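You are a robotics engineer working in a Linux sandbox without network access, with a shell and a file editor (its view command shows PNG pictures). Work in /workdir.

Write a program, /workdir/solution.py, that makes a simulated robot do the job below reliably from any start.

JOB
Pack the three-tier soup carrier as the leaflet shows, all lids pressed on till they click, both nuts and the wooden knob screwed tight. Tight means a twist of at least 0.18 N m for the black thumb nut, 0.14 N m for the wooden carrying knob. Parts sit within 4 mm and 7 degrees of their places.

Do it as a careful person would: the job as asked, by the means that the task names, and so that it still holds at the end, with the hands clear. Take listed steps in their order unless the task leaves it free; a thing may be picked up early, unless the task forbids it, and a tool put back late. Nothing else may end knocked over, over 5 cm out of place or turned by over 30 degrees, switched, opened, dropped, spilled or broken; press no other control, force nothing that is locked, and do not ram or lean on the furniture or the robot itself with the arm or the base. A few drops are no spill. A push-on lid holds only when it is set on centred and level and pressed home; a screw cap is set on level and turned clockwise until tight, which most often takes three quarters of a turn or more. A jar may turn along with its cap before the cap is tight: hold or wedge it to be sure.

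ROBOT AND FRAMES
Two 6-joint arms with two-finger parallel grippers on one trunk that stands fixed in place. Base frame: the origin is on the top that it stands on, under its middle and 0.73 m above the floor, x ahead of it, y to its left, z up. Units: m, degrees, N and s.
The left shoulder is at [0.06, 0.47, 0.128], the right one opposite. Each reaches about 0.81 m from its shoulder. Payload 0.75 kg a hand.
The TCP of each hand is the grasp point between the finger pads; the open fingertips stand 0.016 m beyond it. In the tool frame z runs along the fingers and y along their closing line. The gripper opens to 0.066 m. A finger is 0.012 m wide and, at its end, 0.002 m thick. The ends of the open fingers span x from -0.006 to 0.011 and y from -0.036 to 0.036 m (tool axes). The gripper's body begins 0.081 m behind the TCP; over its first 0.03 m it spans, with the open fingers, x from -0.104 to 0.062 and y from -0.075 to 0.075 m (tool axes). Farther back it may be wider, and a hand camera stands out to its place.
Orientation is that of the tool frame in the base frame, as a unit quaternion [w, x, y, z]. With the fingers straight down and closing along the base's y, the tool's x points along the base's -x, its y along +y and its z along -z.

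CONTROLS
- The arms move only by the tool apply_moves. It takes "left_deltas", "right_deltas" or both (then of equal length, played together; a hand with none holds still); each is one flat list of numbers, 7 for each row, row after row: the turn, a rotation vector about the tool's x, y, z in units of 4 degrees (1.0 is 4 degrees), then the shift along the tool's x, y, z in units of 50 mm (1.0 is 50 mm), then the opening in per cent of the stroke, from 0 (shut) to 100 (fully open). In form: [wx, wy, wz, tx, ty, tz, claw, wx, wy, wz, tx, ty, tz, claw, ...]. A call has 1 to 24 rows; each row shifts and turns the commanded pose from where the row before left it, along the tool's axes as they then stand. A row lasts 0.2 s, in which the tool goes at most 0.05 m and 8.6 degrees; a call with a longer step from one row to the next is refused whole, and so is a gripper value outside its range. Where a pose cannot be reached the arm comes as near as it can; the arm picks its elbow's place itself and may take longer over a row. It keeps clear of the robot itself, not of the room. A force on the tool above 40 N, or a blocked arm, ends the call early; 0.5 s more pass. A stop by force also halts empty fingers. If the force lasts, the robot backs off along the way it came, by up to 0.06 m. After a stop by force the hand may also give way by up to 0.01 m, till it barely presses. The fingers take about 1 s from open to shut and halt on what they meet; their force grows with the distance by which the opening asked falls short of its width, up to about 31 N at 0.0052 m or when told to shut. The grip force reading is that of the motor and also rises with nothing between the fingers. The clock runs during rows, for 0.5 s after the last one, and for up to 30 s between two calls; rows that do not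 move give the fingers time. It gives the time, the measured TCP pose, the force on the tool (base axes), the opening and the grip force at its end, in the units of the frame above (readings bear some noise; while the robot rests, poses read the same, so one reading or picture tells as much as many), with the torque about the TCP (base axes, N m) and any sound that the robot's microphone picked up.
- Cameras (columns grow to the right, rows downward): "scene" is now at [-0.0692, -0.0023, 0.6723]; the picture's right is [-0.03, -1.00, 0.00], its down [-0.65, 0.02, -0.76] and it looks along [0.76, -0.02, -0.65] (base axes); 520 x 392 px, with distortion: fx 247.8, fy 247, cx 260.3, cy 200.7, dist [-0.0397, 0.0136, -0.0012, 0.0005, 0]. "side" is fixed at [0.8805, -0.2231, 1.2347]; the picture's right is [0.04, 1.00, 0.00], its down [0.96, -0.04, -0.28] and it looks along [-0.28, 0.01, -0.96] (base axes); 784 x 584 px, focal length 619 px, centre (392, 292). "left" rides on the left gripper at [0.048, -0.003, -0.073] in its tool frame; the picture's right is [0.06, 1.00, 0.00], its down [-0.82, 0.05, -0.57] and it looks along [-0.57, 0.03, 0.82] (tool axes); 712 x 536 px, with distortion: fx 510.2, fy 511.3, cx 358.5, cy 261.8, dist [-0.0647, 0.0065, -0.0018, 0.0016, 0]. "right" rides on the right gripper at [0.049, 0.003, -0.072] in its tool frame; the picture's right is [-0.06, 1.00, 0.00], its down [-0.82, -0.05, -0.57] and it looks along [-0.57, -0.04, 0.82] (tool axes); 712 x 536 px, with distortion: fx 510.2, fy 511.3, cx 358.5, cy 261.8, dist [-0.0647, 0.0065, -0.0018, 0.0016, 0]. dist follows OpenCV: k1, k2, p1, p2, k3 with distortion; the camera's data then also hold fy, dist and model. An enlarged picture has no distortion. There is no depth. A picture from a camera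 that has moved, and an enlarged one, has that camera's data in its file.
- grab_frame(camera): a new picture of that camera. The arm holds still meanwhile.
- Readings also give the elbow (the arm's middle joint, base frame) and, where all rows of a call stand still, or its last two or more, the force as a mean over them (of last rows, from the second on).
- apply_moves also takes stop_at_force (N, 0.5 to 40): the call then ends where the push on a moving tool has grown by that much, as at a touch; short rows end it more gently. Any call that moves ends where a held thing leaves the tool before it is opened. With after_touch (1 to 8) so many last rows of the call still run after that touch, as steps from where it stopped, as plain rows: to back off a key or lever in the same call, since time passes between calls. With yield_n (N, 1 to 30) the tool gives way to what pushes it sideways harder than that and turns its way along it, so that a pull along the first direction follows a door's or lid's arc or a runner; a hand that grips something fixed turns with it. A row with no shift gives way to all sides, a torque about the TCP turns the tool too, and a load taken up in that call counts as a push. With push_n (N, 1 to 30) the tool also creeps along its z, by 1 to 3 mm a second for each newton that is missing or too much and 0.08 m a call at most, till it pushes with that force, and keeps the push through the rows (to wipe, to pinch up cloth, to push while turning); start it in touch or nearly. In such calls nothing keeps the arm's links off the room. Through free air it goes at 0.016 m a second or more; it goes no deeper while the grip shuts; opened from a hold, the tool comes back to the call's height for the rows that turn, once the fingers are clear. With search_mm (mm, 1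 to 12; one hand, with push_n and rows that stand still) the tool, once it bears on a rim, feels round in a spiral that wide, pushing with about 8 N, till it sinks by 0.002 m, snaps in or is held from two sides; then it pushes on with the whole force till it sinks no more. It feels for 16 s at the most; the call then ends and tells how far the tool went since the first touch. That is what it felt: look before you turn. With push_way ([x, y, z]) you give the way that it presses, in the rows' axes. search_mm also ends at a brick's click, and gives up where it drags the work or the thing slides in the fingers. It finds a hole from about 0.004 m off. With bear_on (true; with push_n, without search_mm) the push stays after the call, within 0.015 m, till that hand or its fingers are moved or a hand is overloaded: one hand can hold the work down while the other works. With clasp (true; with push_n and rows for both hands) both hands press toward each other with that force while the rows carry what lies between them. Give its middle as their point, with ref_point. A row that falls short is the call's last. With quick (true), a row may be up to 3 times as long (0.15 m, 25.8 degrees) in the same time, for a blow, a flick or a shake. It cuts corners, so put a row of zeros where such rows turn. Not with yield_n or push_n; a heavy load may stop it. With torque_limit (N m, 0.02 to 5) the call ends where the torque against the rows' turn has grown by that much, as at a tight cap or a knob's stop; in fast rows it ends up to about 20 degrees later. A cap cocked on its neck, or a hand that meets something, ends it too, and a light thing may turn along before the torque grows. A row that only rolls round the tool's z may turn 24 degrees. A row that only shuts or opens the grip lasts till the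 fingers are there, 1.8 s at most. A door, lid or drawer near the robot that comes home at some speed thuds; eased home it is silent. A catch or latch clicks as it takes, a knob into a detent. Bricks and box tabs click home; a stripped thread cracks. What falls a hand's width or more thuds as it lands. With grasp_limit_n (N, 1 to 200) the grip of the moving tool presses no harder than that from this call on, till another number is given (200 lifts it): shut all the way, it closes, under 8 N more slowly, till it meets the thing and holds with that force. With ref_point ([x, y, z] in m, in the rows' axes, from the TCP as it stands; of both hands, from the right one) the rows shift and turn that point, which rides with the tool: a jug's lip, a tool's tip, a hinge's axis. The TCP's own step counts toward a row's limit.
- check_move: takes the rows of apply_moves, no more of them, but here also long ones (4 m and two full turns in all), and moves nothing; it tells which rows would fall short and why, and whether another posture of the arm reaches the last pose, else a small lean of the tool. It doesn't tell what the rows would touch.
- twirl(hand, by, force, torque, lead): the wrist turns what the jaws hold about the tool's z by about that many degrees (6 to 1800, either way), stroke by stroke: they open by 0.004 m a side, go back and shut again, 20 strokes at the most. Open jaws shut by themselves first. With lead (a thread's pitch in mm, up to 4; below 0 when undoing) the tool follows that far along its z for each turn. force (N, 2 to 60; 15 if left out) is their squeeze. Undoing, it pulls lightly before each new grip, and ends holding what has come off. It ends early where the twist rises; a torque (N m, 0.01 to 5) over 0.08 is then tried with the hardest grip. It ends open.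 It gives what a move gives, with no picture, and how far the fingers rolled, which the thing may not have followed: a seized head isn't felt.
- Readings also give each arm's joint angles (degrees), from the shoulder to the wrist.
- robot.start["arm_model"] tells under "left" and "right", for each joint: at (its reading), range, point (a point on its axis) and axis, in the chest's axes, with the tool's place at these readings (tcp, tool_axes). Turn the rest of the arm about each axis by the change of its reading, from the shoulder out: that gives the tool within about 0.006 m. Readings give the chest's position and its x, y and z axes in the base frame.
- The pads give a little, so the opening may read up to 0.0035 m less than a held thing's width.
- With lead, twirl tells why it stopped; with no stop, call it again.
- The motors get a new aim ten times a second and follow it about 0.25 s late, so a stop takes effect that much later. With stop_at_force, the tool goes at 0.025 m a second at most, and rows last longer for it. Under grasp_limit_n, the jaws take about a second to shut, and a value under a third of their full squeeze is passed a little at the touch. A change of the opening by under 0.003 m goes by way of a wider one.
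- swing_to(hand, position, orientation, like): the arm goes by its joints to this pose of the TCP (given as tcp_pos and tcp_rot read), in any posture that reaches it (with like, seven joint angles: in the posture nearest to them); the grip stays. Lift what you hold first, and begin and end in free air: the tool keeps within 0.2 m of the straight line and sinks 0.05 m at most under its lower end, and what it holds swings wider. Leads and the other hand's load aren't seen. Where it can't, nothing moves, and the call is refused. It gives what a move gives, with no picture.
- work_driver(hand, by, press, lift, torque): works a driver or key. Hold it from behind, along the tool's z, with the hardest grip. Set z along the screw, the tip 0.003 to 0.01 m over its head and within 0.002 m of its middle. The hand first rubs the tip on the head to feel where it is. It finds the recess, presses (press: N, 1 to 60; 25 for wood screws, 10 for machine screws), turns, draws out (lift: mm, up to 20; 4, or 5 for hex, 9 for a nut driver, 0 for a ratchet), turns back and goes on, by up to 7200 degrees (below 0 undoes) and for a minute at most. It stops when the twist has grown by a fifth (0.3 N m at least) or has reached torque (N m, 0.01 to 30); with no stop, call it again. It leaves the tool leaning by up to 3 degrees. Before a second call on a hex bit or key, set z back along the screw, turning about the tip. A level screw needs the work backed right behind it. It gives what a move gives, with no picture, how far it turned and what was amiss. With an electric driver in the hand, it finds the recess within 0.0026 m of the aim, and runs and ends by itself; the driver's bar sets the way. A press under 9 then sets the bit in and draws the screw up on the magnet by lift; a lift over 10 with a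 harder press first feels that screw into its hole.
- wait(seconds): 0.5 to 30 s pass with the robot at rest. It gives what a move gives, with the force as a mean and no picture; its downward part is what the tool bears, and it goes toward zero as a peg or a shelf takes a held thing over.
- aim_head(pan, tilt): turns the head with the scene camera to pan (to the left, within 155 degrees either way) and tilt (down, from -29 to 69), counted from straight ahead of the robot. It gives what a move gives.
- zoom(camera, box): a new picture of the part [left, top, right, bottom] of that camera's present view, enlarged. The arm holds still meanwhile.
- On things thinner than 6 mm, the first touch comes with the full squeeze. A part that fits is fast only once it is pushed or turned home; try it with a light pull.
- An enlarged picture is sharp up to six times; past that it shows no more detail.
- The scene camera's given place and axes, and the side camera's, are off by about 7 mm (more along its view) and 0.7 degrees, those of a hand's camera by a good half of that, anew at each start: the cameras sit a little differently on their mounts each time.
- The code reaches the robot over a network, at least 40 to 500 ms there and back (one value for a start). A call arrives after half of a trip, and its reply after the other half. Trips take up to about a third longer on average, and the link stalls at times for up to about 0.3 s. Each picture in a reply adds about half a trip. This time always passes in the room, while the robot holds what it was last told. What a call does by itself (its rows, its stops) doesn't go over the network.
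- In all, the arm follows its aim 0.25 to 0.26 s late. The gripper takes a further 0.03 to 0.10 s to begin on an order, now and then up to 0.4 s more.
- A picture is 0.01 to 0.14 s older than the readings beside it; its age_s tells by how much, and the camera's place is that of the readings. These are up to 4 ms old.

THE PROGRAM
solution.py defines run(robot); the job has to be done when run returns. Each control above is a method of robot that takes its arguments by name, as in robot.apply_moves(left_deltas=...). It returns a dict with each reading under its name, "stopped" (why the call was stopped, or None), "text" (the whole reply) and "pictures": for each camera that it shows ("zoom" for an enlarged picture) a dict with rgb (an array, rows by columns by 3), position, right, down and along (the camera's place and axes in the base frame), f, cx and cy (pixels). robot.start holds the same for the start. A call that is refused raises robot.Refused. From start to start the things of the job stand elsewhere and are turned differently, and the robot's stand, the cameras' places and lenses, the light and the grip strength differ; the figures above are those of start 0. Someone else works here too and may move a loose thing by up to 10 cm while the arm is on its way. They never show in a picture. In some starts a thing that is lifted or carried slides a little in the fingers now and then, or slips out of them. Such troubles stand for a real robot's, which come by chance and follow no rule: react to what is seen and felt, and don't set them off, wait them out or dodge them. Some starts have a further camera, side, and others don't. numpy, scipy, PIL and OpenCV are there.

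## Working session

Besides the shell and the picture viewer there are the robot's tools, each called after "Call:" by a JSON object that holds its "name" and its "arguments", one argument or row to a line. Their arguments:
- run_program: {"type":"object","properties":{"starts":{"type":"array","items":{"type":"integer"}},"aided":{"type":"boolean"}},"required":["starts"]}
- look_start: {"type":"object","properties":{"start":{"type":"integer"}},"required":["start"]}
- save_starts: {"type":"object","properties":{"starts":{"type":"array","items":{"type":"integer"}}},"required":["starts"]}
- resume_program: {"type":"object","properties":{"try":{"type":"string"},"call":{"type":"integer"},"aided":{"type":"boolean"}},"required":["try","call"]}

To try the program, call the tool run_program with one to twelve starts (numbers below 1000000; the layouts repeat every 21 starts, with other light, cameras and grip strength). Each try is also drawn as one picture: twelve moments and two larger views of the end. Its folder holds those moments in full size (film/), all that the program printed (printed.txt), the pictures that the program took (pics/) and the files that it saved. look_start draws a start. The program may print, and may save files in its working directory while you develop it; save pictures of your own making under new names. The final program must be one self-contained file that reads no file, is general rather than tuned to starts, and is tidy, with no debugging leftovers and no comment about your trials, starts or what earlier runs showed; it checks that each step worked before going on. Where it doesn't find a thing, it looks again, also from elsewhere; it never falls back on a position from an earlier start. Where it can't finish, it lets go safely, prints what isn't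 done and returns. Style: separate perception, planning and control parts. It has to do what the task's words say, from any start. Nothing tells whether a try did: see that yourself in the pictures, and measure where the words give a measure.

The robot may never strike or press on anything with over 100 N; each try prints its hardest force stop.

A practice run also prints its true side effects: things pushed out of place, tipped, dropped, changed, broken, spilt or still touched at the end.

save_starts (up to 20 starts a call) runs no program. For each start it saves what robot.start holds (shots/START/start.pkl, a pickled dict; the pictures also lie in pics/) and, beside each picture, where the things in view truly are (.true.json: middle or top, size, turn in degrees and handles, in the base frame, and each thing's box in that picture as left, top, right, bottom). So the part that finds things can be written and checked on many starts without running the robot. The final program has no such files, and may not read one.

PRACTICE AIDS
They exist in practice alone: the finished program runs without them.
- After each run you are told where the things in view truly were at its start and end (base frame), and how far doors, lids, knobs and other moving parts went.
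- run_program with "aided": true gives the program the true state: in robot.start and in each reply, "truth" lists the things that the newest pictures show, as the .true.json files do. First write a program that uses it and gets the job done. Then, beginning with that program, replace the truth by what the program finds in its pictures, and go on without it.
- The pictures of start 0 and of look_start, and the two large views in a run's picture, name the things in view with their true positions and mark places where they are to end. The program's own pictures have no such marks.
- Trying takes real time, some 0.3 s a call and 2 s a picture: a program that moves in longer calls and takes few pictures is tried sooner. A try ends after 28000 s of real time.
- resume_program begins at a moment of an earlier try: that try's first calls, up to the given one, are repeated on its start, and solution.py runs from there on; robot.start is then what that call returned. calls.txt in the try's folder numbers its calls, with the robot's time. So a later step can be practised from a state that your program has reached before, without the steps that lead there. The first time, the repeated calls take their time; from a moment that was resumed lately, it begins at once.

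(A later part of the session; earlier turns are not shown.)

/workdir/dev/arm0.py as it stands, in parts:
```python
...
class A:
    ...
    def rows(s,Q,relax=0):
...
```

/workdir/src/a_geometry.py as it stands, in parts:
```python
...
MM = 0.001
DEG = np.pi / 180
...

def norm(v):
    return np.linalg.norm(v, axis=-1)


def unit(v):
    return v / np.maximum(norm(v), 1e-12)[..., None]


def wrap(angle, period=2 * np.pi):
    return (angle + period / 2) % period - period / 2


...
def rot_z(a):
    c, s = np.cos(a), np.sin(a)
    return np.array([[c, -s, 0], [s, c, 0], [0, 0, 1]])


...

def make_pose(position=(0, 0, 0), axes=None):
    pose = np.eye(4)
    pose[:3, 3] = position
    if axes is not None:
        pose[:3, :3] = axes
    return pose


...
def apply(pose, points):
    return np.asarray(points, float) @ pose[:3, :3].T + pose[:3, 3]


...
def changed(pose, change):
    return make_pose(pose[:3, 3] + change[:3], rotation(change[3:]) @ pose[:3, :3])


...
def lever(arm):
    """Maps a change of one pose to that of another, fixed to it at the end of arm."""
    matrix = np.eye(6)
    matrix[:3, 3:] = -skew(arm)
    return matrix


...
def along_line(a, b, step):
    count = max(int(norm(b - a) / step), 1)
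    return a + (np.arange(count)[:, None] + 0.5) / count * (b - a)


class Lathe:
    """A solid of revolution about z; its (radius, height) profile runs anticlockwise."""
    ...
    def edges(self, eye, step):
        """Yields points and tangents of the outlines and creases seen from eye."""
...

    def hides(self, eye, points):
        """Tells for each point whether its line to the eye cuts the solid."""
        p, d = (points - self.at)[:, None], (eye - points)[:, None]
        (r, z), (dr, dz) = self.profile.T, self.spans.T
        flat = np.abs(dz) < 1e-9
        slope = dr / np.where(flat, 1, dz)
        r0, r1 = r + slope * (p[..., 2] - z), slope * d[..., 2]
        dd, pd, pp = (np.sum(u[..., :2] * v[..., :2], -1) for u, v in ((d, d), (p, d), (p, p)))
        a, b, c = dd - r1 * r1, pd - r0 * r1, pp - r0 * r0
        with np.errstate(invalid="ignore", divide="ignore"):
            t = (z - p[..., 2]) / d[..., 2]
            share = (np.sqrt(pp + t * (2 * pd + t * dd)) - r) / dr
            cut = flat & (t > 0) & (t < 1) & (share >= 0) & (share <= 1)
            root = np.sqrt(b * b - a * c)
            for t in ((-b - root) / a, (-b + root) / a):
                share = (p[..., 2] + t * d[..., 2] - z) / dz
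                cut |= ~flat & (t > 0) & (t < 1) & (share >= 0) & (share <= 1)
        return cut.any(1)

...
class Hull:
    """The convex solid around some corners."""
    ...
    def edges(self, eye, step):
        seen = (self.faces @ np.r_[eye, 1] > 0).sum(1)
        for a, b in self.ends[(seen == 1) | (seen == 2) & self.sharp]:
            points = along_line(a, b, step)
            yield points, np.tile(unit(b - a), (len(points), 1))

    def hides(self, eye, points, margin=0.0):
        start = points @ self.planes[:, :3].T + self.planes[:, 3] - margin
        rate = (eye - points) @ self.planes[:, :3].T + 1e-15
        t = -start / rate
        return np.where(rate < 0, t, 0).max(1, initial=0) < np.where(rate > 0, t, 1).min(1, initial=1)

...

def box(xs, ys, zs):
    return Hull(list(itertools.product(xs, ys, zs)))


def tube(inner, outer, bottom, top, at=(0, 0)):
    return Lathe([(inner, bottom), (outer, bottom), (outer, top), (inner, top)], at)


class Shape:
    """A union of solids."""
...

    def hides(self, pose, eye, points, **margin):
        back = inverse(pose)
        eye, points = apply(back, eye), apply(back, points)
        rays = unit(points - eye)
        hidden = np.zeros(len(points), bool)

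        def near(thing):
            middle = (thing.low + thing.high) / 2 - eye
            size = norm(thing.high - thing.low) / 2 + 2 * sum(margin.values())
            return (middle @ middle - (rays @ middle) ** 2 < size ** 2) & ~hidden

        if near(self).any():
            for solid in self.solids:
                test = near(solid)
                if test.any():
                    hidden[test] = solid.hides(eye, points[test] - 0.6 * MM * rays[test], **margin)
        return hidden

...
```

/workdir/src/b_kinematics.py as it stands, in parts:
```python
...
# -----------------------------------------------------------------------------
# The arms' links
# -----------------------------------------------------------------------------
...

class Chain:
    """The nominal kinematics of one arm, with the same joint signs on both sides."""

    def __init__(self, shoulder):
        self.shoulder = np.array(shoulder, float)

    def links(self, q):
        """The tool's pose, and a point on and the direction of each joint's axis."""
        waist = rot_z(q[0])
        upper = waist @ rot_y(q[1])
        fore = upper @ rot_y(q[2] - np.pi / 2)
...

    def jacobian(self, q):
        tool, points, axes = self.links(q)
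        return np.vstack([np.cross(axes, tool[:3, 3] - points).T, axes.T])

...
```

View /workdir/v/a.png

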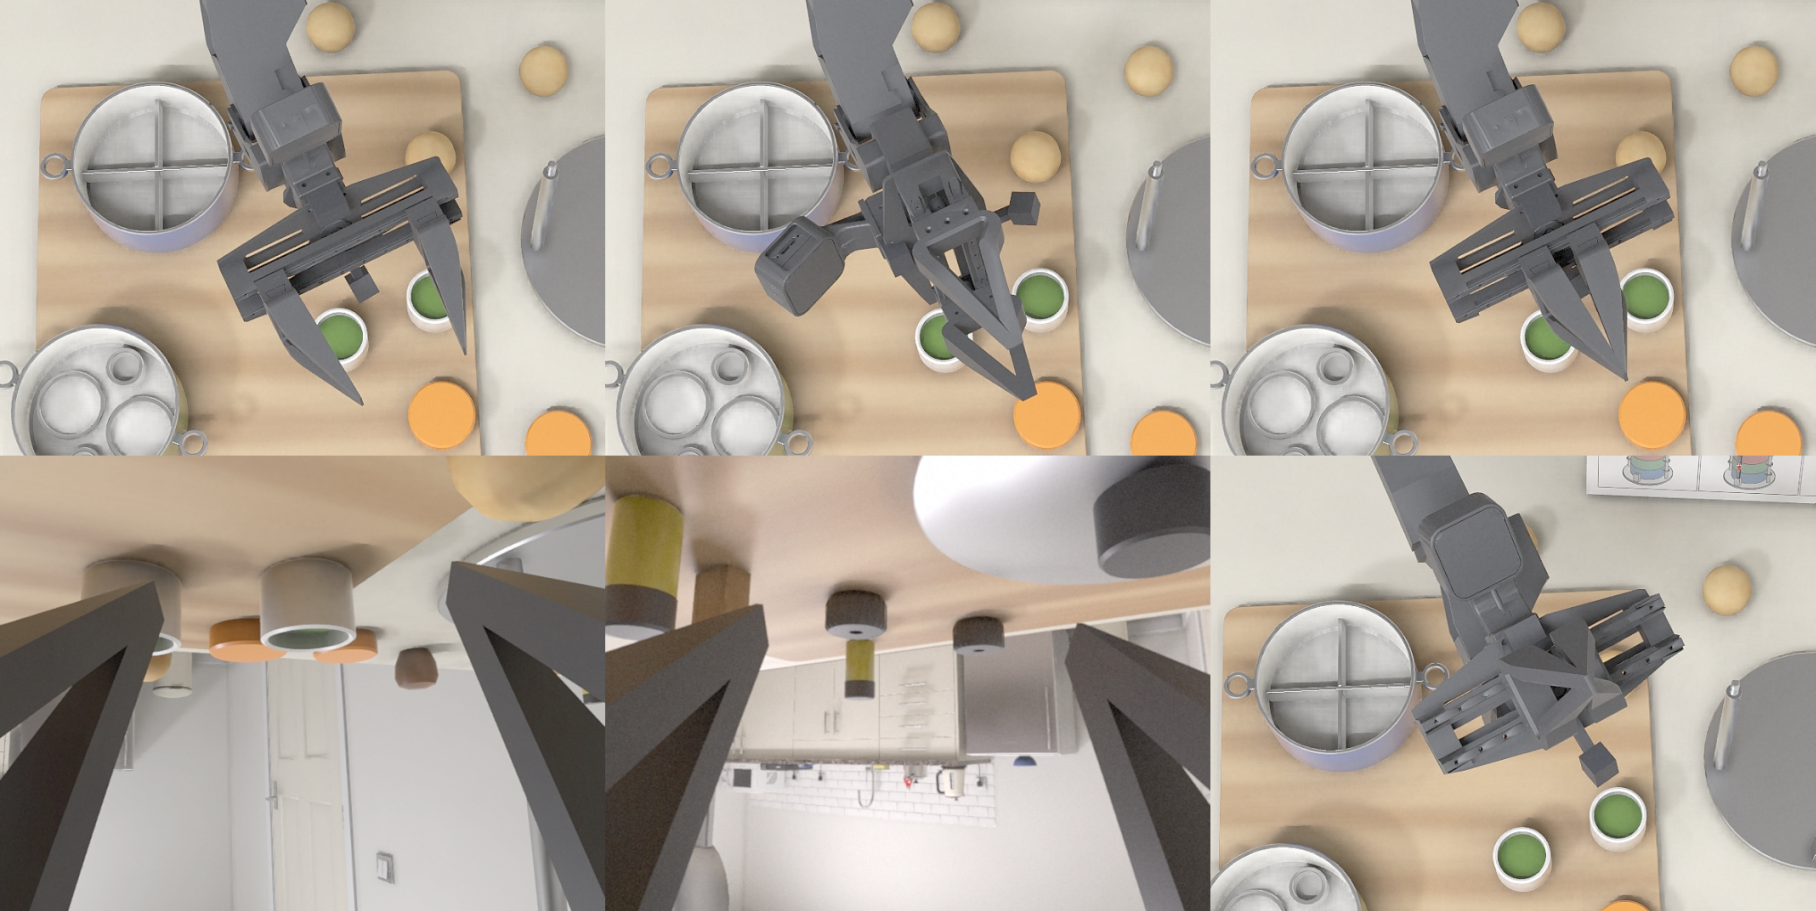

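```bash
cd /workdir; python3 - <<'E'
s=open('src/a_geometry.py').read()
s=s.replace('''def box(xs, ys, zs):''','''class Balls:
    """Equal balls around some centres, given in metres."""

    def __init__(self, centres, radius):
        self.centres, self.radius = centres, radius
        self.low, self.high = centres.min(0) - radius, centres.max(0) + radius

    def hides(self, eye, points, margin=0.0):
        ahead = unit(points - eye) @ (self.centres - eye).T
        aside = norm(self.centres - eye) ** 2 - ahead ** 2
        between = (ahead > self.radius) & (ahead < norm(points - eye)[:, None])
        return (between & (aside < (self.radius + margin) ** 2)).any(1)

    def distance(self, points):
        return norm(points[:, None] - self.centres).min(1) - self.radius


def ring(radius, height, count=12):
    a = (np.arange(count) + 0.5) * 2 * np.pi / count
    return np.c_[radius * np.cos(a), radius * np.sin(a), height + 0 * a] * MM


def box(xs, ys, zs):''')
s=s.replace('''    def hides(self, eye, points):
        """Tells for each''','''    def surface(self, step):
        """Points all over the surface."""
        stations = [start + span * share for start, span in zip(self.profile, self.spans)
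                    for share in np.linspace(0, 1, int(norm(span) / step) + 1, endpoint=False)]
        return np.vstack([ring(r / MM, z / MM, int(2 * np.pi * r / step) + 1) for r, z in stations]) + self.at

    def hides(self, eye, points):
        """Tells for each''')
s=s.replace('''    def hides(self, eye, points, margin=0.0):
        start = points''','''    def surface(self, step):
        """Points on the edges, and on the faces at half the density."""
        grid = np.stack(np.meshgrid(*(np.arange(a + step / 2, b, 2 * step)
                                      for a, b in zip(self.low, self.high))), -1).reshape(-1, 3)
        heights = grid @ self.planes[:, :3].T + self.planes[:, 3]
        faces = grid - heights.max(1)[:, None] * self.planes[heights.argmax(1), :3]
        faces = faces[(np.abs(heights.max(1) + step) < step) & (self.distance(faces) < 1e-6)]
        return np.vstack([self.corners, faces, *(along_line(a, b, step) for a, b in self.ends)])

    def hides(self, eye, points, margin=0.0):
        start = points''')
s=s.replace('''    def hides(self, pose, eye, points, **margin):''','''    def surface(self, step):
        return np.vstack([solid.surface(step) for solid in self.solids])

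    def hides(self, pose, eye, points, **margin):''')
s=s.replace('''def norm(v):
    return np.linalg.norm(v, axis=-1)''','''def norm(v):
    return np.sqrt(np.einsum("...i,...i", v, v))''')
open('src/a_geometry.py','w').write(s)
s=open('src/b_kinematics.py').read()
s=s.replace("# The arms' links","# The arms and the hands")
s=s.replace('''

class Chain:''','''LINK_RADIUS = 0.04
CAMERA_IN_TOOL = np.array([0.048, 0.0, -0.073])
CAMERA_PITCH = 35 * DEG
FULL_OPENING = 0.0659
TIP = np.array([0.004, 0.0, 0.0155])

# Sections through a finger: its z, its span in x, and its span in y from the tip's inner face.
FINGER_SECTIONS = ((15.5, (-1.2, 9.2), (0, 1.8)), (-33, (-19, 18.5), (4.5, 23.5)),
                   (-42, (-24, 28), (5.5, 26)), (-55, (-29, 29), (7, 27)), (-81, (-22, 22), (7, 27)))


def finger_shape(sign):
    corners = [[(x, sign * y, z) for x in xs for y in ys] for z, xs, ys in FINGER_SECTIONS]
    return Shape(Hull(np.vstack(corners[:2])), Hull(np.vstack(corners[1:])))


def slab(outline, half_width):
    return Hull([(x, y, z) for x, z in outline for y in (-half_width, half_width)])


FINGERS = {sign: finger_shape(sign) for sign in (1, -1)}
PALM = Shape(
    Hull([(x * sx, y * sy, z) for x, y, z in ((22, 75, -81), (22, 75, -112), (24, 25, -81), (33, 25, -122))
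          for sx in (1, -1) for sy in (1, -1)]),
    slab([(40, -79), (53, -70), (62, -83), (49, -92)], 12),
    slab([(-101.5, -95.7), (-63.5, -113.5), (-73, -134), (-111, -116.5)], 22),
    slab([(-25, -112), (-66, -120), (-73, -140), (-25, -150)], 16),
    box((-32, 32), (-30, 30), (-175, -120)))


def hand_solids(tool, opening):
    """The shapes of a hand, each with its pose."""
    return [(shape, tool @ make_pose([0, sign * opening / 2, 0])) for sign, shape in FINGERS.items()] + [(PALM, tool)]


class Chain:''',1)
s=s.replace('''    def jacobian(self, q):''','''    def bones(self, q):
        """Points along the upper arm and the forearm."""
        _, shoulder, elbow, wrist, _, _ = self.links(q)[1]
        return np.vstack([np.linspace(shoulder, elbow, 7, endpoint=False), np.linspace(elbow, wrist, 9)])

    def jacobian(self, q):''')
open('src/b_kinematics.py','w').write(s)
E
cat > src/c_parts.py <<'E'
from b_kinematics import *

# -----------------------------------------------------------------------------
# The kinds of things on the table, each drawn with its foot at the origin
# -----------------------------------------------------------------------------

ROD_X = 74
BOARD_TOP = 0.009
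BOARD_HALF = np.array([0.165, 0.165])


class Kind:
    """What things of one kind have in common.

    paints: colours, each with points of the surface that show it.
    period: the turn after which the thing looks the same; 0 if it is round.
    foot: the radius of the face that it stands on.
    """

    def __init__(self, name, count, solids, paints, period=0.0, foot=0.0, mass=0.02):
        self.name, self.count, self.period, self.foot, self.mass = name, count, period, foot * MM, mass
        self.shape = Shape(*solids)
        self.paints = {colour: np.vstack(points) for colour, points in paints.items()}
        self.radius = self.shape.high[:2].max()
        self.height = self.shape.high[2]
        self.surface = self.shape.surface(self.shape.radius / 8)


def tin(name, colour, fittings, mass, **paints):
    body = Lathe([(0, 0), (56, 0), (56.5, 4.4), (60.5, 4.4), (60.5, 50), (57.3, 50), (57.3, 5), (0, 5)])
    ears = [tube(7.4, 10.3, 37, 41.7, (x, 0)) for x in (ROD_X, -ROD_X)]
    paints = {colour: [ring(60.5, 16), ring(60.5, 30)], "steel": [ring(57.3, 44)], **paints}
    return Kind(name, 1, [body, *ears, *fittings], paints, np.pi, 56, mass)


def strip(start, end):
    return np.linspace(start, end, 8) * MM


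FRAME = Kind("frame", 1, [
    Lathe([(0, 0), (85, 0), (86, 1), (86, 7), (85, 8), (0, 8)]),
    *(Lathe([(0, 8), (5, 8), (5, 170), (2.8, 170), (2.8, 187), (0, 187)], (x, 0)) for x in (ROD_X, -ROD_X)),
    box((-10, 10), (-79.4, -68.3), (8, 42)), box((-7.4, 7.4), (-76.8, -70.9), (41.9, 42.01))],
    {"steel": [ring(30, 8), ring(60, 8)]}, 2 * np.pi, 85, 1.4)
BLUE_TIN = tin("blue tin", "blue", [box((-57.5, 57.5), (-1.25, 1.25), (5, 24.4)),
                                    box((-1.25, 1.25), (-57.5, 57.5), (5, 24.4))], 0.15)
GREEN_TIN = tin("green tin", "green", [*(tube(22.3, 25.4, 5, 10.2, (x, 0)) for x in (28, -28)),
                                       *(tube(10.8, 14, 5, 16, (0, y)) for y in (39, -39))], 0.15)
RED_TIN = tin("red tin", "red", [tube(0, 57.4, 6, 31)], 0.3, yellow=[ring(20, 31), ring(42, 31)])
STEEL_LID = Kind("steel lid", 1, [
    Lathe([(0, 0), (56.4, 0), (56.4, 5), (60.3, 5), (60.3, 7.1), (14, 7.1), (14, 23.2), (13, 24.2), (0, 24.2)])],
    {"steel": [ring(35, 7.1), ring(52, 7.1)], "black": [ring(14, 16), ring(7, 24.2)]}, foot=56.4, mass=0.1)
YOKE = Kind("yoke", 1, [
    box((-88, 88), (-12, 12), (0, 4.3)), tube(0, 2.8, 4.3, 17),
    *(tube(0, 4.2, 4.2, 4.31, (x, 0)) for x in (ROD_X, -ROD_X))],
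    {"steel": [strip((-62, y, 4.3), (62, y, 4.3)) for y in (-6, 6)]}, np.pi, mass=0.08)
SPOON = Kind("spoon", 1, [
    box((-6, 6), (-1.5, 1.5), (0, 103)),
    Hull([(r * x * 16, y, 123.5 + r * z * 23.5) for x, z, _ in ring(1000, 0, 24)
          for r, y in ((1, 0), (0.7, 2.2), (0.7, -2.2))])], {}, np.pi)
POT_LID = Kind("pot lid", 2, [Lathe([(0, 0), (24.6, 0), (24.6, 13.4), (23.1, 15.2), (0, 15.2)])],
               {"orange": [ring(10, 15.2), ring(19, 15.2), ring(24.6, 8)]}, foot=24.6)
POT = Kind("pot", 2, [Lathe([(0, 0), (21.1, 0), (21.1, 29.4), (17.9, 29.4), (17.9, 20.5), (0, 20.5)])],
           {"white": [ring(21.1, 23), ring(19.5, 29.4)], "chutney": [ring(9, 20.5)]}, foot=21.1, mass=0.04)
ROLL = Kind("roll", 4, [Lathe([(0, 0), (14.6, 0), (18.9, 5), (19.5, 13), (17.1, 21), (12, 27.5), (0, 30)])],
            {"crust": [ring(17.1, 21), ring(12, 27.5), ring(5, 29)]}, foot=16)
KNOB = Kind("knob", 1, [Lathe([(0, 0), (13, 0), (18, 12.2), (19, 24), (15.9, 31), (9, 33.8), (0, 33.8)])],
            {"brown": [ring(18.3, 16), ring(17.5, 27.5), ring(8, 33.8)]}, foot=13)
PHIAL = Kind("phial", 2, [Lathe([(0, 0), (9.4, 0), (9.4, 26.9), (10, 26.9), (10, 37), (9, 38), (0, 38)])],
             {"yellow": [ring(9.4, 10), ring(9.4, 20)], "black": [ring(10, 32), ring(5, 38)]}, foot=9.4)
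NUT = Kind("nut", 2, [Lathe([(3, 0), (13.6, 0), (14.4, 1), (14.4, 13.4), (13.6, 14.4), (3, 14.4)])],
           {"black": [ring(14.4, 7), ring(10, 14.4)]}, foot=14)
PART_KINDS = (FRAME, BLUE_TIN, GREEN_TIN, RED_TIN, STEEL_LID, YOKE, SPOON, POT_LID, POT, ROLL, KNOB, PHIAL, NUT)

BOARD = Kind("board", 2, [box((-165, 165), (-165, 165), (0, 9))],
             {"wood": [strip((-150, y, 9), (150, y, 9)) for y in (-150, -75, 0, 75, 150)]}, np.pi)
E
cat > src/d_vision.py <<'E'
from c_parts import *

# =============================================================================
# Perception: pictures
# =============================================================================

# Ranges of hue (degrees), saturation and brightness, the last as a share of the table's.
COLOURS = {
    "blue": ((200, 250), (0.2, 1), (0.1, 1.3)), "green": ((70, 140), (0.3, 1), (0.1, 1.2)),
    "red": ((-10, 15), (0.5, 1), (0.2, 2)), "orange": ((10, 28), (0.45, 1), (0.7, 3)),
    "crust": ((28, 42), (0.45, 0.85), (0.5, 2)), "yellow": ((42, 68), (0.5, 1), (0.3, 2)),
    "chutney": ((70, 170), (0.1, 1), (0.2, 1.5)), "brown": ((0, 25), (0.25, 0.8), (0.15, 0.8)),
    "wood": ((18, 36), (0.3, 0.75), (0.5, 1.8)), "black": (None, (0, 0.4), (0, 0.55)),
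    "steel": (None, (0, 0.25), (0.4, 9)), "white": (None, (0, 0.35), (0.55, 9))}
TABLE_TINT = np.array([1.0, 0.955, 0.84])
OPPONENT_COLOURS = np.array([[0.33, 0.34, 0.33], [0.8, -0.8, 0], [0.35, 0.35, -0.7]], np.float32)
DIRECTIONS = 12
FINEST_GRAIN = 0.3 * MM
HAND_MARGIN = 0.8 * MM


class Pinhole:
    """A picture without distortion: rgb, f, centre and the camera's pose."""

    @property
    def eye(self):
        return self.pose[:3, 3]

    @property
    def size(self):
        return np.array(self.rgb.shape[1::-1])

    def depth(self, points):
        return (points - self.eye) @ self.pose[:3, 2]

    def project(self, points):
        return (points - self.eye) @ self.pose[:3, :2] * self.f / np.maximum(self.depth(points), MM)[..., None] + self.centre

    def shows(self, points):
        pixels = self.project(points)
        return np.all((pixels > 2) & (pixels < self.size - 3), -1) & (self.depth(points) > 0.02)

    def ray(self, pixel):
        return self.pose[:3, :3] @ np.r_[(pixel - self.centre) / self.f, 1]

    def at_height(self, pixel, height):
        ray = self.ray(pixel)
        return self.eye + ray * (height - self.eye[2]) / min(ray[2], -0.01)

    def bounds(self, points, border):
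        """The corners of the part of the picture that holds the points."""
        pixels = self.project(points)
        return [np.clip(corner, 0, self.size).astype(int) for corner in (pixels.min(0) - border, pixels.max(0) + border)]


class View(Pinhole):
    """A picture, with the arms' joints and openings at its time."""

    def __init__(self, picture, camera, postures):
        self.camera, self.postures = camera, postures
        self.f, self.centre = picture["f"], np.array([picture["cx"], picture["cy"]]) - 0.5
        self.rgb = np.asarray(picture["rgb"], np.uint8)
        if np.any(picture.get("dist", 0)):
            lens, plain = (np.array([[self.f, 0, self.centre[0]], [0, fy, self.centre[1]], [0, 0, 1]])
                           for fy in (picture.get("fy", self.f), self.f))
            maps = cv2.initUndistortRectifyMap(lens, np.array(picture["dist"]), None, plain, self.size, cv2.CV_32FC1)
            self.rgb = cv2.remap(self.rgb, *maps, cv2.INTER_CUBIC, borderMode=cv2.BORDER_REPLICATE)
        self.read_pose = self.pose = read_camera_pose(picture)
        self.robot = []

    def visible(self, points, things):
        """Tells which points are in the picture and hidden neither by things nor by the robot."""
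        seen = self.shows(points)
        for solids, margin in ((things, {}), (self.robot, {"margin": HAND_MARGIN})):
            for shape, pose in solids:
                if seen.any():
                    seen[seen] = ~shape.hides(pose, self.eye, points[seen], **margin)
        return seen


def read_camera_pose(picture):
    u, _, v = np.linalg.svd(np.c_[picture["right"], picture["down"], picture["along"]])
    return make_pose(picture["position"], u @ v)


def table_colour(views, spots):
    """The table's colour as one camera shows it, from the paler half of its lit spots."""
    pixels = np.vstack([view.rgb[tuple(view.project(spots[view.shows(spots)]).astype(int).T[::-1])]
                        for view in views]).astype(float)
    pixels = pixels[pixels.max(1) > 0.6 * np.percentile(pixels.max(1), 80)]
    saturation = 1 - pixels.min(1) / pixels.max(1)
    return np.median(pixels[saturation < np.median(saturation)], 0)


def edge_weight(gx, gy, normal):
    """How clearly colour gradients show an edge with that normal, from 0 to 1."""
    nx, ny = normal[..., :1], normal[..., 1:]
    strength = np.maximum(norm(gx * nx + gy * ny) - 1.5 * norm(gy * nx - gx * ny) - 0.5, 0)
    return strength / (strength + 2.5)


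class Patch(Pinhole):
    """A part of a view, scaled down, in which edges and colours are sought."""

    def __init__(self, view, low, high, scale):
        self.view, self.pose = view, view.pose
        self.rgb = cv2.resize(view.rgb[low[1]:high[1], low[0]:high[0]].astype(np.float32), None,
                              fx=scale, fy=scale, interpolation=cv2.INTER_AREA)
        self.f, self.centre = view.f * scale, (view.centre - low + 0.5) * scale - 0.5
        smooth = cv2.transform(cv2.GaussianBlur(self.rgb, (0, 0), 0.8), OPPONENT_COLOURS)
        self.gradients = [cv2.Sobel(smooth, -1, dx, 1 - dx, scale=1 / 8) for dx in (1, 0)]
        self.maps = {}

    def outline(self, shape, pose, things, spacing):
        """The visible edge points of a shape, their pixels, their normals there, and their share of all."""
        points, tangents = shape.edges(pose, self.eye, spacing * norm(apply(pose, shape.middle) - self.eye) / self.f)
        own = ~shape.hides(pose, self.eye, points)
        seen = self.view.visible(points[own], things) & self.shows(points[own])
        points, tangents = points[own][seen], tangents[own][seen]
        pixels = self.project(points)
        normals = unit(self.project(points + 1e-4 * tangents) - pixels)[:, ::-1] * [1, -1]
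        return points, pixels, normals, len(points) / max(len(seen), 1)

    def peaks(self, pixels, normals, reach):
        """The offsets and weights of the clearest edges along each normal."""
        steps = np.arange(-reach - 0.5, reach + 0.6, 0.5)
        places = (pixels[:, None] + steps[:, None] * normals[:, None]).astype(np.float32)
        gx, gy = (cv2.remap(g, places, None, cv2.INTER_CUBIC) for g in self.gradients)
        slope = norm(gx * normals[:, None, :1] + gy * normals[:, None, 1:])
        before, here, after = slope[:, :-2], slope[:, 1:-1], slope[:, 2:]
        weights = edge_weight(gx, gy, normals[:, None])[:, 1:-1] * ((here > before) & (here >= after))
        offsets = steps[1:-1] + 0.25 * (before - after) / np.minimum(before + after - 2 * here, -1e-6)
        best = np.argsort(-weights, 1)[:, :3]
        return np.take_along_axis(offsets, best, 1), np.take_along_axis(weights, best, 1)

    def map(self, key):
        """How well each pixel shows a colour (by name) or an edge (by the number of its direction)."""
        if key not in self.maps:
            if key in COLOURS:
                balanced = self.rgb * (TABLE_TINT / self.view.camera.table_colour).astype(np.float32)
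                channels = cv2.split(cv2.cvtColor(cv2.GaussianBlur(balanced, (0, 0), 0.8), cv2.COLOR_RGB2HSV))
                excess = 0
                for channel, limits, slack in zip(channels, COLOURS[key], (5, 0.1, 0.12)):
                    if limits:
                        off = np.abs(wrap(channel - np.mean(limits), 360)) - np.ptp(limits) / 2
                        excess = excess + (np.maximum(off, 0) / slack) ** 2
                self.maps[key] = np.exp(-excess)
            else:
                normal = rot_z(key * np.pi / DIRECTIONS)[:2, 0].astype(np.float32)
                self.maps[key] = cv2.GaussianBlur(edge_weight(*self.gradients, normal), (0, 0), 1)
        return self.maps[key]

    def sweep(self, keys, pixels, reach):
        """The sum of the maps at the pixels, for each shift of them within reach."""
        total = np.zeros((2 * reach + 1, 2 * reach + 1), np.float32)
        for key, (x, y) in zip(keys, np.rint(pixels).astype(int) - reach):
            piece = self.map(key)[max(y, 0):y + 2 * reach + 1, max(x, 0):x + 2 * reach + 1]
            top, left = max(-y, 0), max(-x, 0)
            total[top:top + piece.shape[0], left:left + piece.shape[1]] += piece
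        return total

    def sweep_edges(self, pixels, normals, reach):
        keys = np.rint(np.arctan2(normals[:, 1], normals[:, 0]) * DIRECTIONS / np.pi).astype(int) % DIRECTIONS
        return self.sweep(keys, pixels, reach) / max(len(pixels), 1)

    def sweep_colours(self, kind, pose, things, reach):
        """How well the colours of a thing agree with the picture, for each shift within reach."""
        agreement = np.ones((2 * reach + 1, 2 * reach + 1))
        for colour, points in kind.paints.items():
            points = points[self.view.visible(points, [(kind.shape, pose), *things]) & self.shows(points)]
            agreement *= (self.sweep([colour] * len(points), self.project(points), reach) + 0.5) / (len(points) + 1)
        return agreement ** (1 / max(len(kind.paints), 1))


def in_the_way(view, things, middle, radius):
    """Those of the things that may hide something of a ball."""
    way, span = unit(middle - view.eye), norm(middle - view.eye)
    offsets = [apply(pose, shape.middle) - view.eye for shape, pose in things]
    return [thing for thing, offset in zip(things, offsets)
            if norm(offset - way * np.clip(offset @ way, 0, span)) < thing[0].radius + radius]


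def patch_around(view, kind, pose, border, grain):
    """The patch that shows a thing with a border, at about grain a pixel; None if it is out of view."""
    points = apply(pose, kind.surface[::3])
    points = points[view.shows(points)]
    if len(points) < 8:
        return None
    pixel = np.median(view.depth(points)) / view.f
    scale = min(pixel / grain, 1.0)
    return Patch(view, *view.bounds(points, border / pixel + 10 / scale), scale)


def top_shift(scores):
    """The best score of a sweep and its shift."""
    row, column = np.unravel_index(scores.argmax(), scores.shape)
    return scores[row, column], np.array([column, row]) - len(scores) // 2


def rough_shift(view, kind, pose, prior, things):
    """The likeliest change of a pose that puts the thing's outline on edges of the view."""
    middle = apply(pose, kind.shape.middle)
    across = (view.pose[:3, :2] - np.outer(view.pose[:3, 2], (view.project(middle) - view.centre) / view.f)).T
    across = across @ lever(middle - pose[:3, 3])[:3]
    spread = across @ prior @ across.T
    radius = 3.5 * np.sqrt(np.linalg.eigvalsh(spread)[1])
    patch = radius > 3 * MM and patch_around(view, kind, pose, radius, max(radius / 25, kind.shape.radius / 70))
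    if not patch:
        return np.zeros(6)
    pixel = max(patch.depth(middle), 0.05) / patch.f
    reach = int(radius / pixel) + 1
    _, pixels, normals, _ = patch.outline(kind.shape, pose, things, 4)
    shifts = np.stack(np.meshgrid(*[np.arange(-reach, reach + 1) * pixel] * 2), -1)
    penalty = 0.006 * np.sum(shifts @ np.linalg.inv(spread) * shifts, -1)
    shift = top_shift(patch.sweep_edges(pixels, normals, reach) - penalty)[1] * pixel
    return prior @ across.T @ np.linalg.solve(spread, shift)


class Fit:
    """The pose near a given one at which a thing's edges best match some views.

    quality tells how much of the visible outline lies on edges, seen how much of it is visible.
    """

    def __init__(self, views, kind, pose, prior, things):
        self.quality = self.seen = 0.0
        middle = apply(pose, kind.shape.middle)
        self.kind, self.things = kind, {view: in_the_way(view, things, middle, kind.shape.radius + 0.02) for view in views}
        self.change = rough_shift(views[0], kind, pose, prior, self.things[views[0]]) if len(views) == 1 else np.zeros(6)
        self.pose = changed(pose, self.change)
        grain = max(FINEST_GRAIN if len(views) == 1 else 0.7 * MM, kind.shape.radius / 300)
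        self.patches = [patch for view in views if (patch := patch_around(view, kind, self.pose, 3 * MM, grain))]
        stiffness = np.linalg.inv(prior)
        for reach, spacing, widths in ((6, 6, (3, 2.4, 1.9, 1.5, 1.2)), (3, 4, (1.2, 1.0, 0.85, 0.7, 0.7))):
            slopes, offsets, weights = self.measure(reach, spacing)
            if len(slopes) < 12:
                self.quality = self.seen = 0.0
                return
            step = np.zeros(6)
            for width in widths:
                shares = weights * np.exp(-0.5 * ((offsets - (slopes @ step)[:, None]) / width) ** 2)
                self.quality = np.sqrt(shares.max(1)).mean()
                shares /= (shares.sum(1, keepdims=True) + 0.15) * 2 * width
                self.information = slopes.T * shares.sum(1) @ slopes
                step = np.linalg.solve(self.information + stiffness,
                                       slopes.T @ np.sum(shares * offsets, 1) - stiffness @ self.change)
            self.change = self.change + step
            self.pose = changed(pose, self.change)
        self.surprise = np.sqrt(self.change @ stiffness @ self.change)

    def measure(self, reach, spacing):
        """For each outline point, how it moves across its edge with the pose, and the edges near it."""
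        rows, self.seen = [(np.zeros((0, 6)), np.zeros((0, 3)), np.zeros((0, 3)))], 0.0
        for patch in self.patches:
            points, pixels, normals, share = patch.outline(self.kind.shape, self.pose, self.things[patch.view], spacing)
            if len(points):
                pull = np.c_[normals * patch.f, -np.sum(normals * (pixels - patch.centre), 1)]
                pull = pull @ patch.pose[:3, :3].T / patch.depth(points)[:, None]
                rows.append((np.c_[pull, np.cross(points - self.pose[:3, 3], pull)], *patch.peaks(pixels, normals, reach)))
                self.seen += share
        return [np.vstack(column) for column in zip(*rows)]

    def colour(self):
        """How well the thing's colours agree with the views at the fitted pose."""
        return np.mean([patch.sweep_colours(self.kind, self.pose, self.things[patch.view], 0)[0, 0]
                        for patch in self.patches] or [0.0])


def align(view, things):
    """The camera pose, turned by up to some degrees, at which the things best match the view."""
    patch = Patch(view, (0, 0), view.size, 0.4)
    best = (0.0, view.pose)
    for roll in np.arange(-8, 8.1, 1.0) * DEG:
        patch.pose = view.pose @ make_pose(axes=rot_z(roll))
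        pixels, normals = (np.vstack(column) for column in zip(
            *(patch.outline(shape, pose, [], 4)[1:3] for shape, pose in things)))
        if len(pixels) > 40:
            score, shift = top_shift(patch.sweep_edges(pixels, normals, int(0.2 * patch.f)))
            middle = pixels.mean(0)
            turn = np.cross(unit(patch.ray(middle + shift)), unit(patch.ray(middle)))
            best = max(best, (score, changed(patch.pose, np.r_[0, 0, 0, turn])), key=lambda pair: pair[0])
    return best
E
```

```text
(no output)
```

```bash
cd /workdir && ls -la . src dev runs | head -150 && wc -l src/*.py dev/*.py
```

```text
.:
total 48
drwxr-xr-x  9 agent agent 4096 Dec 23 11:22 .
drwxr-xr-x 22 root  root  4096 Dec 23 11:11 ..
drwxr-xr-x  3 agent agent 4096 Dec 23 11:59 dev
-rw-r--r--  1 agent agent  595 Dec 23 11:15 mont.py
drwxr-xr-x  2 agent agent 4096 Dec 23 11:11 pics
drwxr-xr-x 26 agent agent 4096 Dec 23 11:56 runs
drwxr-xr-x 25 agent agent 4096 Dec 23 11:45 shots
-rw-r--r--  1 agent agent 2264 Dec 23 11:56 solution.py
drwxr-xr-x  3 agent agent 4096 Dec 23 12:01 src
drwxr-xr-x  3 agent agent 4096 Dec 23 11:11 start0
drwxr-xr-x  2 agent agent 4096 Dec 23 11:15 v

dev:
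total 30400
drwxr-xr-x 3 agent agent     4096 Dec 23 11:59 .
drwxr-xr-x 9 agent agent     4096 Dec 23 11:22 ..
drwxr-xr-x 2 agent agent     4096 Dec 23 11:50 __pycache__
-rw-r--r-- 1 agent agent     2547 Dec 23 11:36 arm0.py
-rw-r--r-- 1 agent agent    52455 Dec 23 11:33 bun.pkl
-rw-r--r-- 1 agent agent     5162 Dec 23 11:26 bun.py
-rw-r--r-- 1 agent agent    46232 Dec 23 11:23 cal1.pkl
-rw-r--r-- 1 agent agent      780 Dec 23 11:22 cal1.py
-rw-r--r-- 1 agent agent     1844 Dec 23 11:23 cal2.py
-rw-r--r-- 1 agent agent     1662 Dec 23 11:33 cal3.py
-rw-r--r-- 1 agent agent     1892 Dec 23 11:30 dims.py
-rw-r--r-- 1 agent agent     2264 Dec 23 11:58 exp_servo.py
-rw-r--r-- 1 agent agent     1986 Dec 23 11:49 exp_survey.py
-rw-r--r-- 1 agent agent 30914549 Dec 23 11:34 fing.pkl
-rw-r--r-- 1 agent agent     1465 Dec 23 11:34 fing.py
-rw-r--r-- 1 agent agent     1396 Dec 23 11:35 fing2.py
-rw-r--r-- 1 agent agent      815 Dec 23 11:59 fing3.py
-rw-r--r-- 1 agent agent     1701 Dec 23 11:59 fing4.py
-rw-r--r-- 1 agent agent     1924 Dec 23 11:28 hough.py
-rw-r--r-- 1 agent agent     3848 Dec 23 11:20 k0.py
-rw-r--r-- 1 agent agent     1358 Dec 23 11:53 kick.py
-rw-r--r-- 1 agent agent      242 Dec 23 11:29 ov.py
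-rw-r--r-- 1 agent agent      726 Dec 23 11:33 par.json
-rw-r--r-- 1 agent agent     2546 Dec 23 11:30 shp.py
-rw-r--r-- 1 agent agent      794 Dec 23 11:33 srv.py
-rw-r--r-- 1 agent agent     1638 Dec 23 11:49 stair.py
-rw-r--r-- 1 agent agent      216 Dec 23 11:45 tr.py
-rw-r--r-- 1 agent agent     5513 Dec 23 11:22 vis.py

runs:
total 104
drwxr-xr-x 26 agent agent 4096 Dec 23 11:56 .
drwxr-xr-x  9 agent agent 4096 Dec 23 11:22 ..
drwxr-xr-x  4 agent agent 4096 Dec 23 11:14 002_start0
drwxr-xr-x  4 agent agent 4096 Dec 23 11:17 003_start0
drwxr-xr-x  4 agent agent 4096 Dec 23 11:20 004_start0
drwxr-xr-x  4 agent agent 4096 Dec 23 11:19 004_start7
drwxr-xr-x  4 agent agent 4096 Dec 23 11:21 005_start0
drwxr-xr-x  4 agent agent 4096 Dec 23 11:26 006_start0
drwxr-xr-x  4 agent agent 4096 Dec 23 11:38 007_start0
drwxr-xr-x  4 agent agent 4096 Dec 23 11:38 007_start7
drwxr-xr-x  4 agent agent 4096 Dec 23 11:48 009_start0
drwxr-xr-x  4 agent agent 4096 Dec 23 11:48 009_start1
drwxr-xr-x  4 agent agent 4096 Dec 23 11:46 009_start10
drwxr-xr-x  4 agent agent 4096 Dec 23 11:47 009_start11
drwxr-xr-x  4 agent agent 4096 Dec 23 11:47 009_start13
drwxr-xr-x  4 agent agent 4096 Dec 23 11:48 009_start2
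drwxr-xr-x  4 agent agent 4096 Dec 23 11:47 009_start3
drwxr-xr-x  4 agent agent 4096 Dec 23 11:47 009_start7
drwxr-xr-x  4 agent agent 4096 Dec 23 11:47 009_start8
drwxr-xr-x  4 agent agent 4096 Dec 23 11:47 009_start9
drwxr-xr-x  4 agent agent 4096 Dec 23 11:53 010_start0
drwxr-xr-x  4 agent agent 4096 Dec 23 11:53 010_start3
drwxr-xr-x  4 agent agent 4096 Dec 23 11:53 010_start8
drwxr-xr-x  4 agent agent 4096 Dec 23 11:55 011_start3
drwxr-xr-x  4 agent agent 4096 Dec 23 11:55 011_start8
drwxr-xr-x  4 agent agent 4096 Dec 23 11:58 012_start8

src:
total 56
drwxr-xr-x 3 agent agent  4096 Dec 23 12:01 .
drwxr-xr-x 9 agent agent  4096 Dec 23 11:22 ..
drwxr-xr-x 2 agent agent  4096 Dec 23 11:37 __pycache__
-rw-r--r-- 1 agent agent 11883 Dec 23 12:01 a_geometry.py
-rw-r--r-- 1 agent agent  4864 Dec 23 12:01 b_kinematics.py
-rw-r--r-- 1 agent agent  4506 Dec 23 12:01 c_parts.py
-rw-r--r-- 1 agent agent 14907 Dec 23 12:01 d_vision.py
  301 src/a_geometry.py
  107 src/b_kinematics.py
   76 src/c_parts.py
  282 src/d_vision.py
   39 dev/arm0.py
   91 dev/bun.py
   16 dev/cal1.py
   30 dev/cal2.py
   24 dev/cal3.py
   36 dev/dims.py
   34 dev/exp_servo.py
   34 dev/exp_survey.py
   20 dev/fing.py
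   25 dev/fing2.py
   14 dev/fing3.py
   31 dev/fing4.py
   26 dev/hough.py
   77 dev/k0.py
   20 dev/kick.py
    5 dev/ov.py
   24 dev/shp.py
   14 dev/srv.py
   24 dev/stair.py
    6 dev/tr.py
   87 dev/vis.py
 1443 total
```

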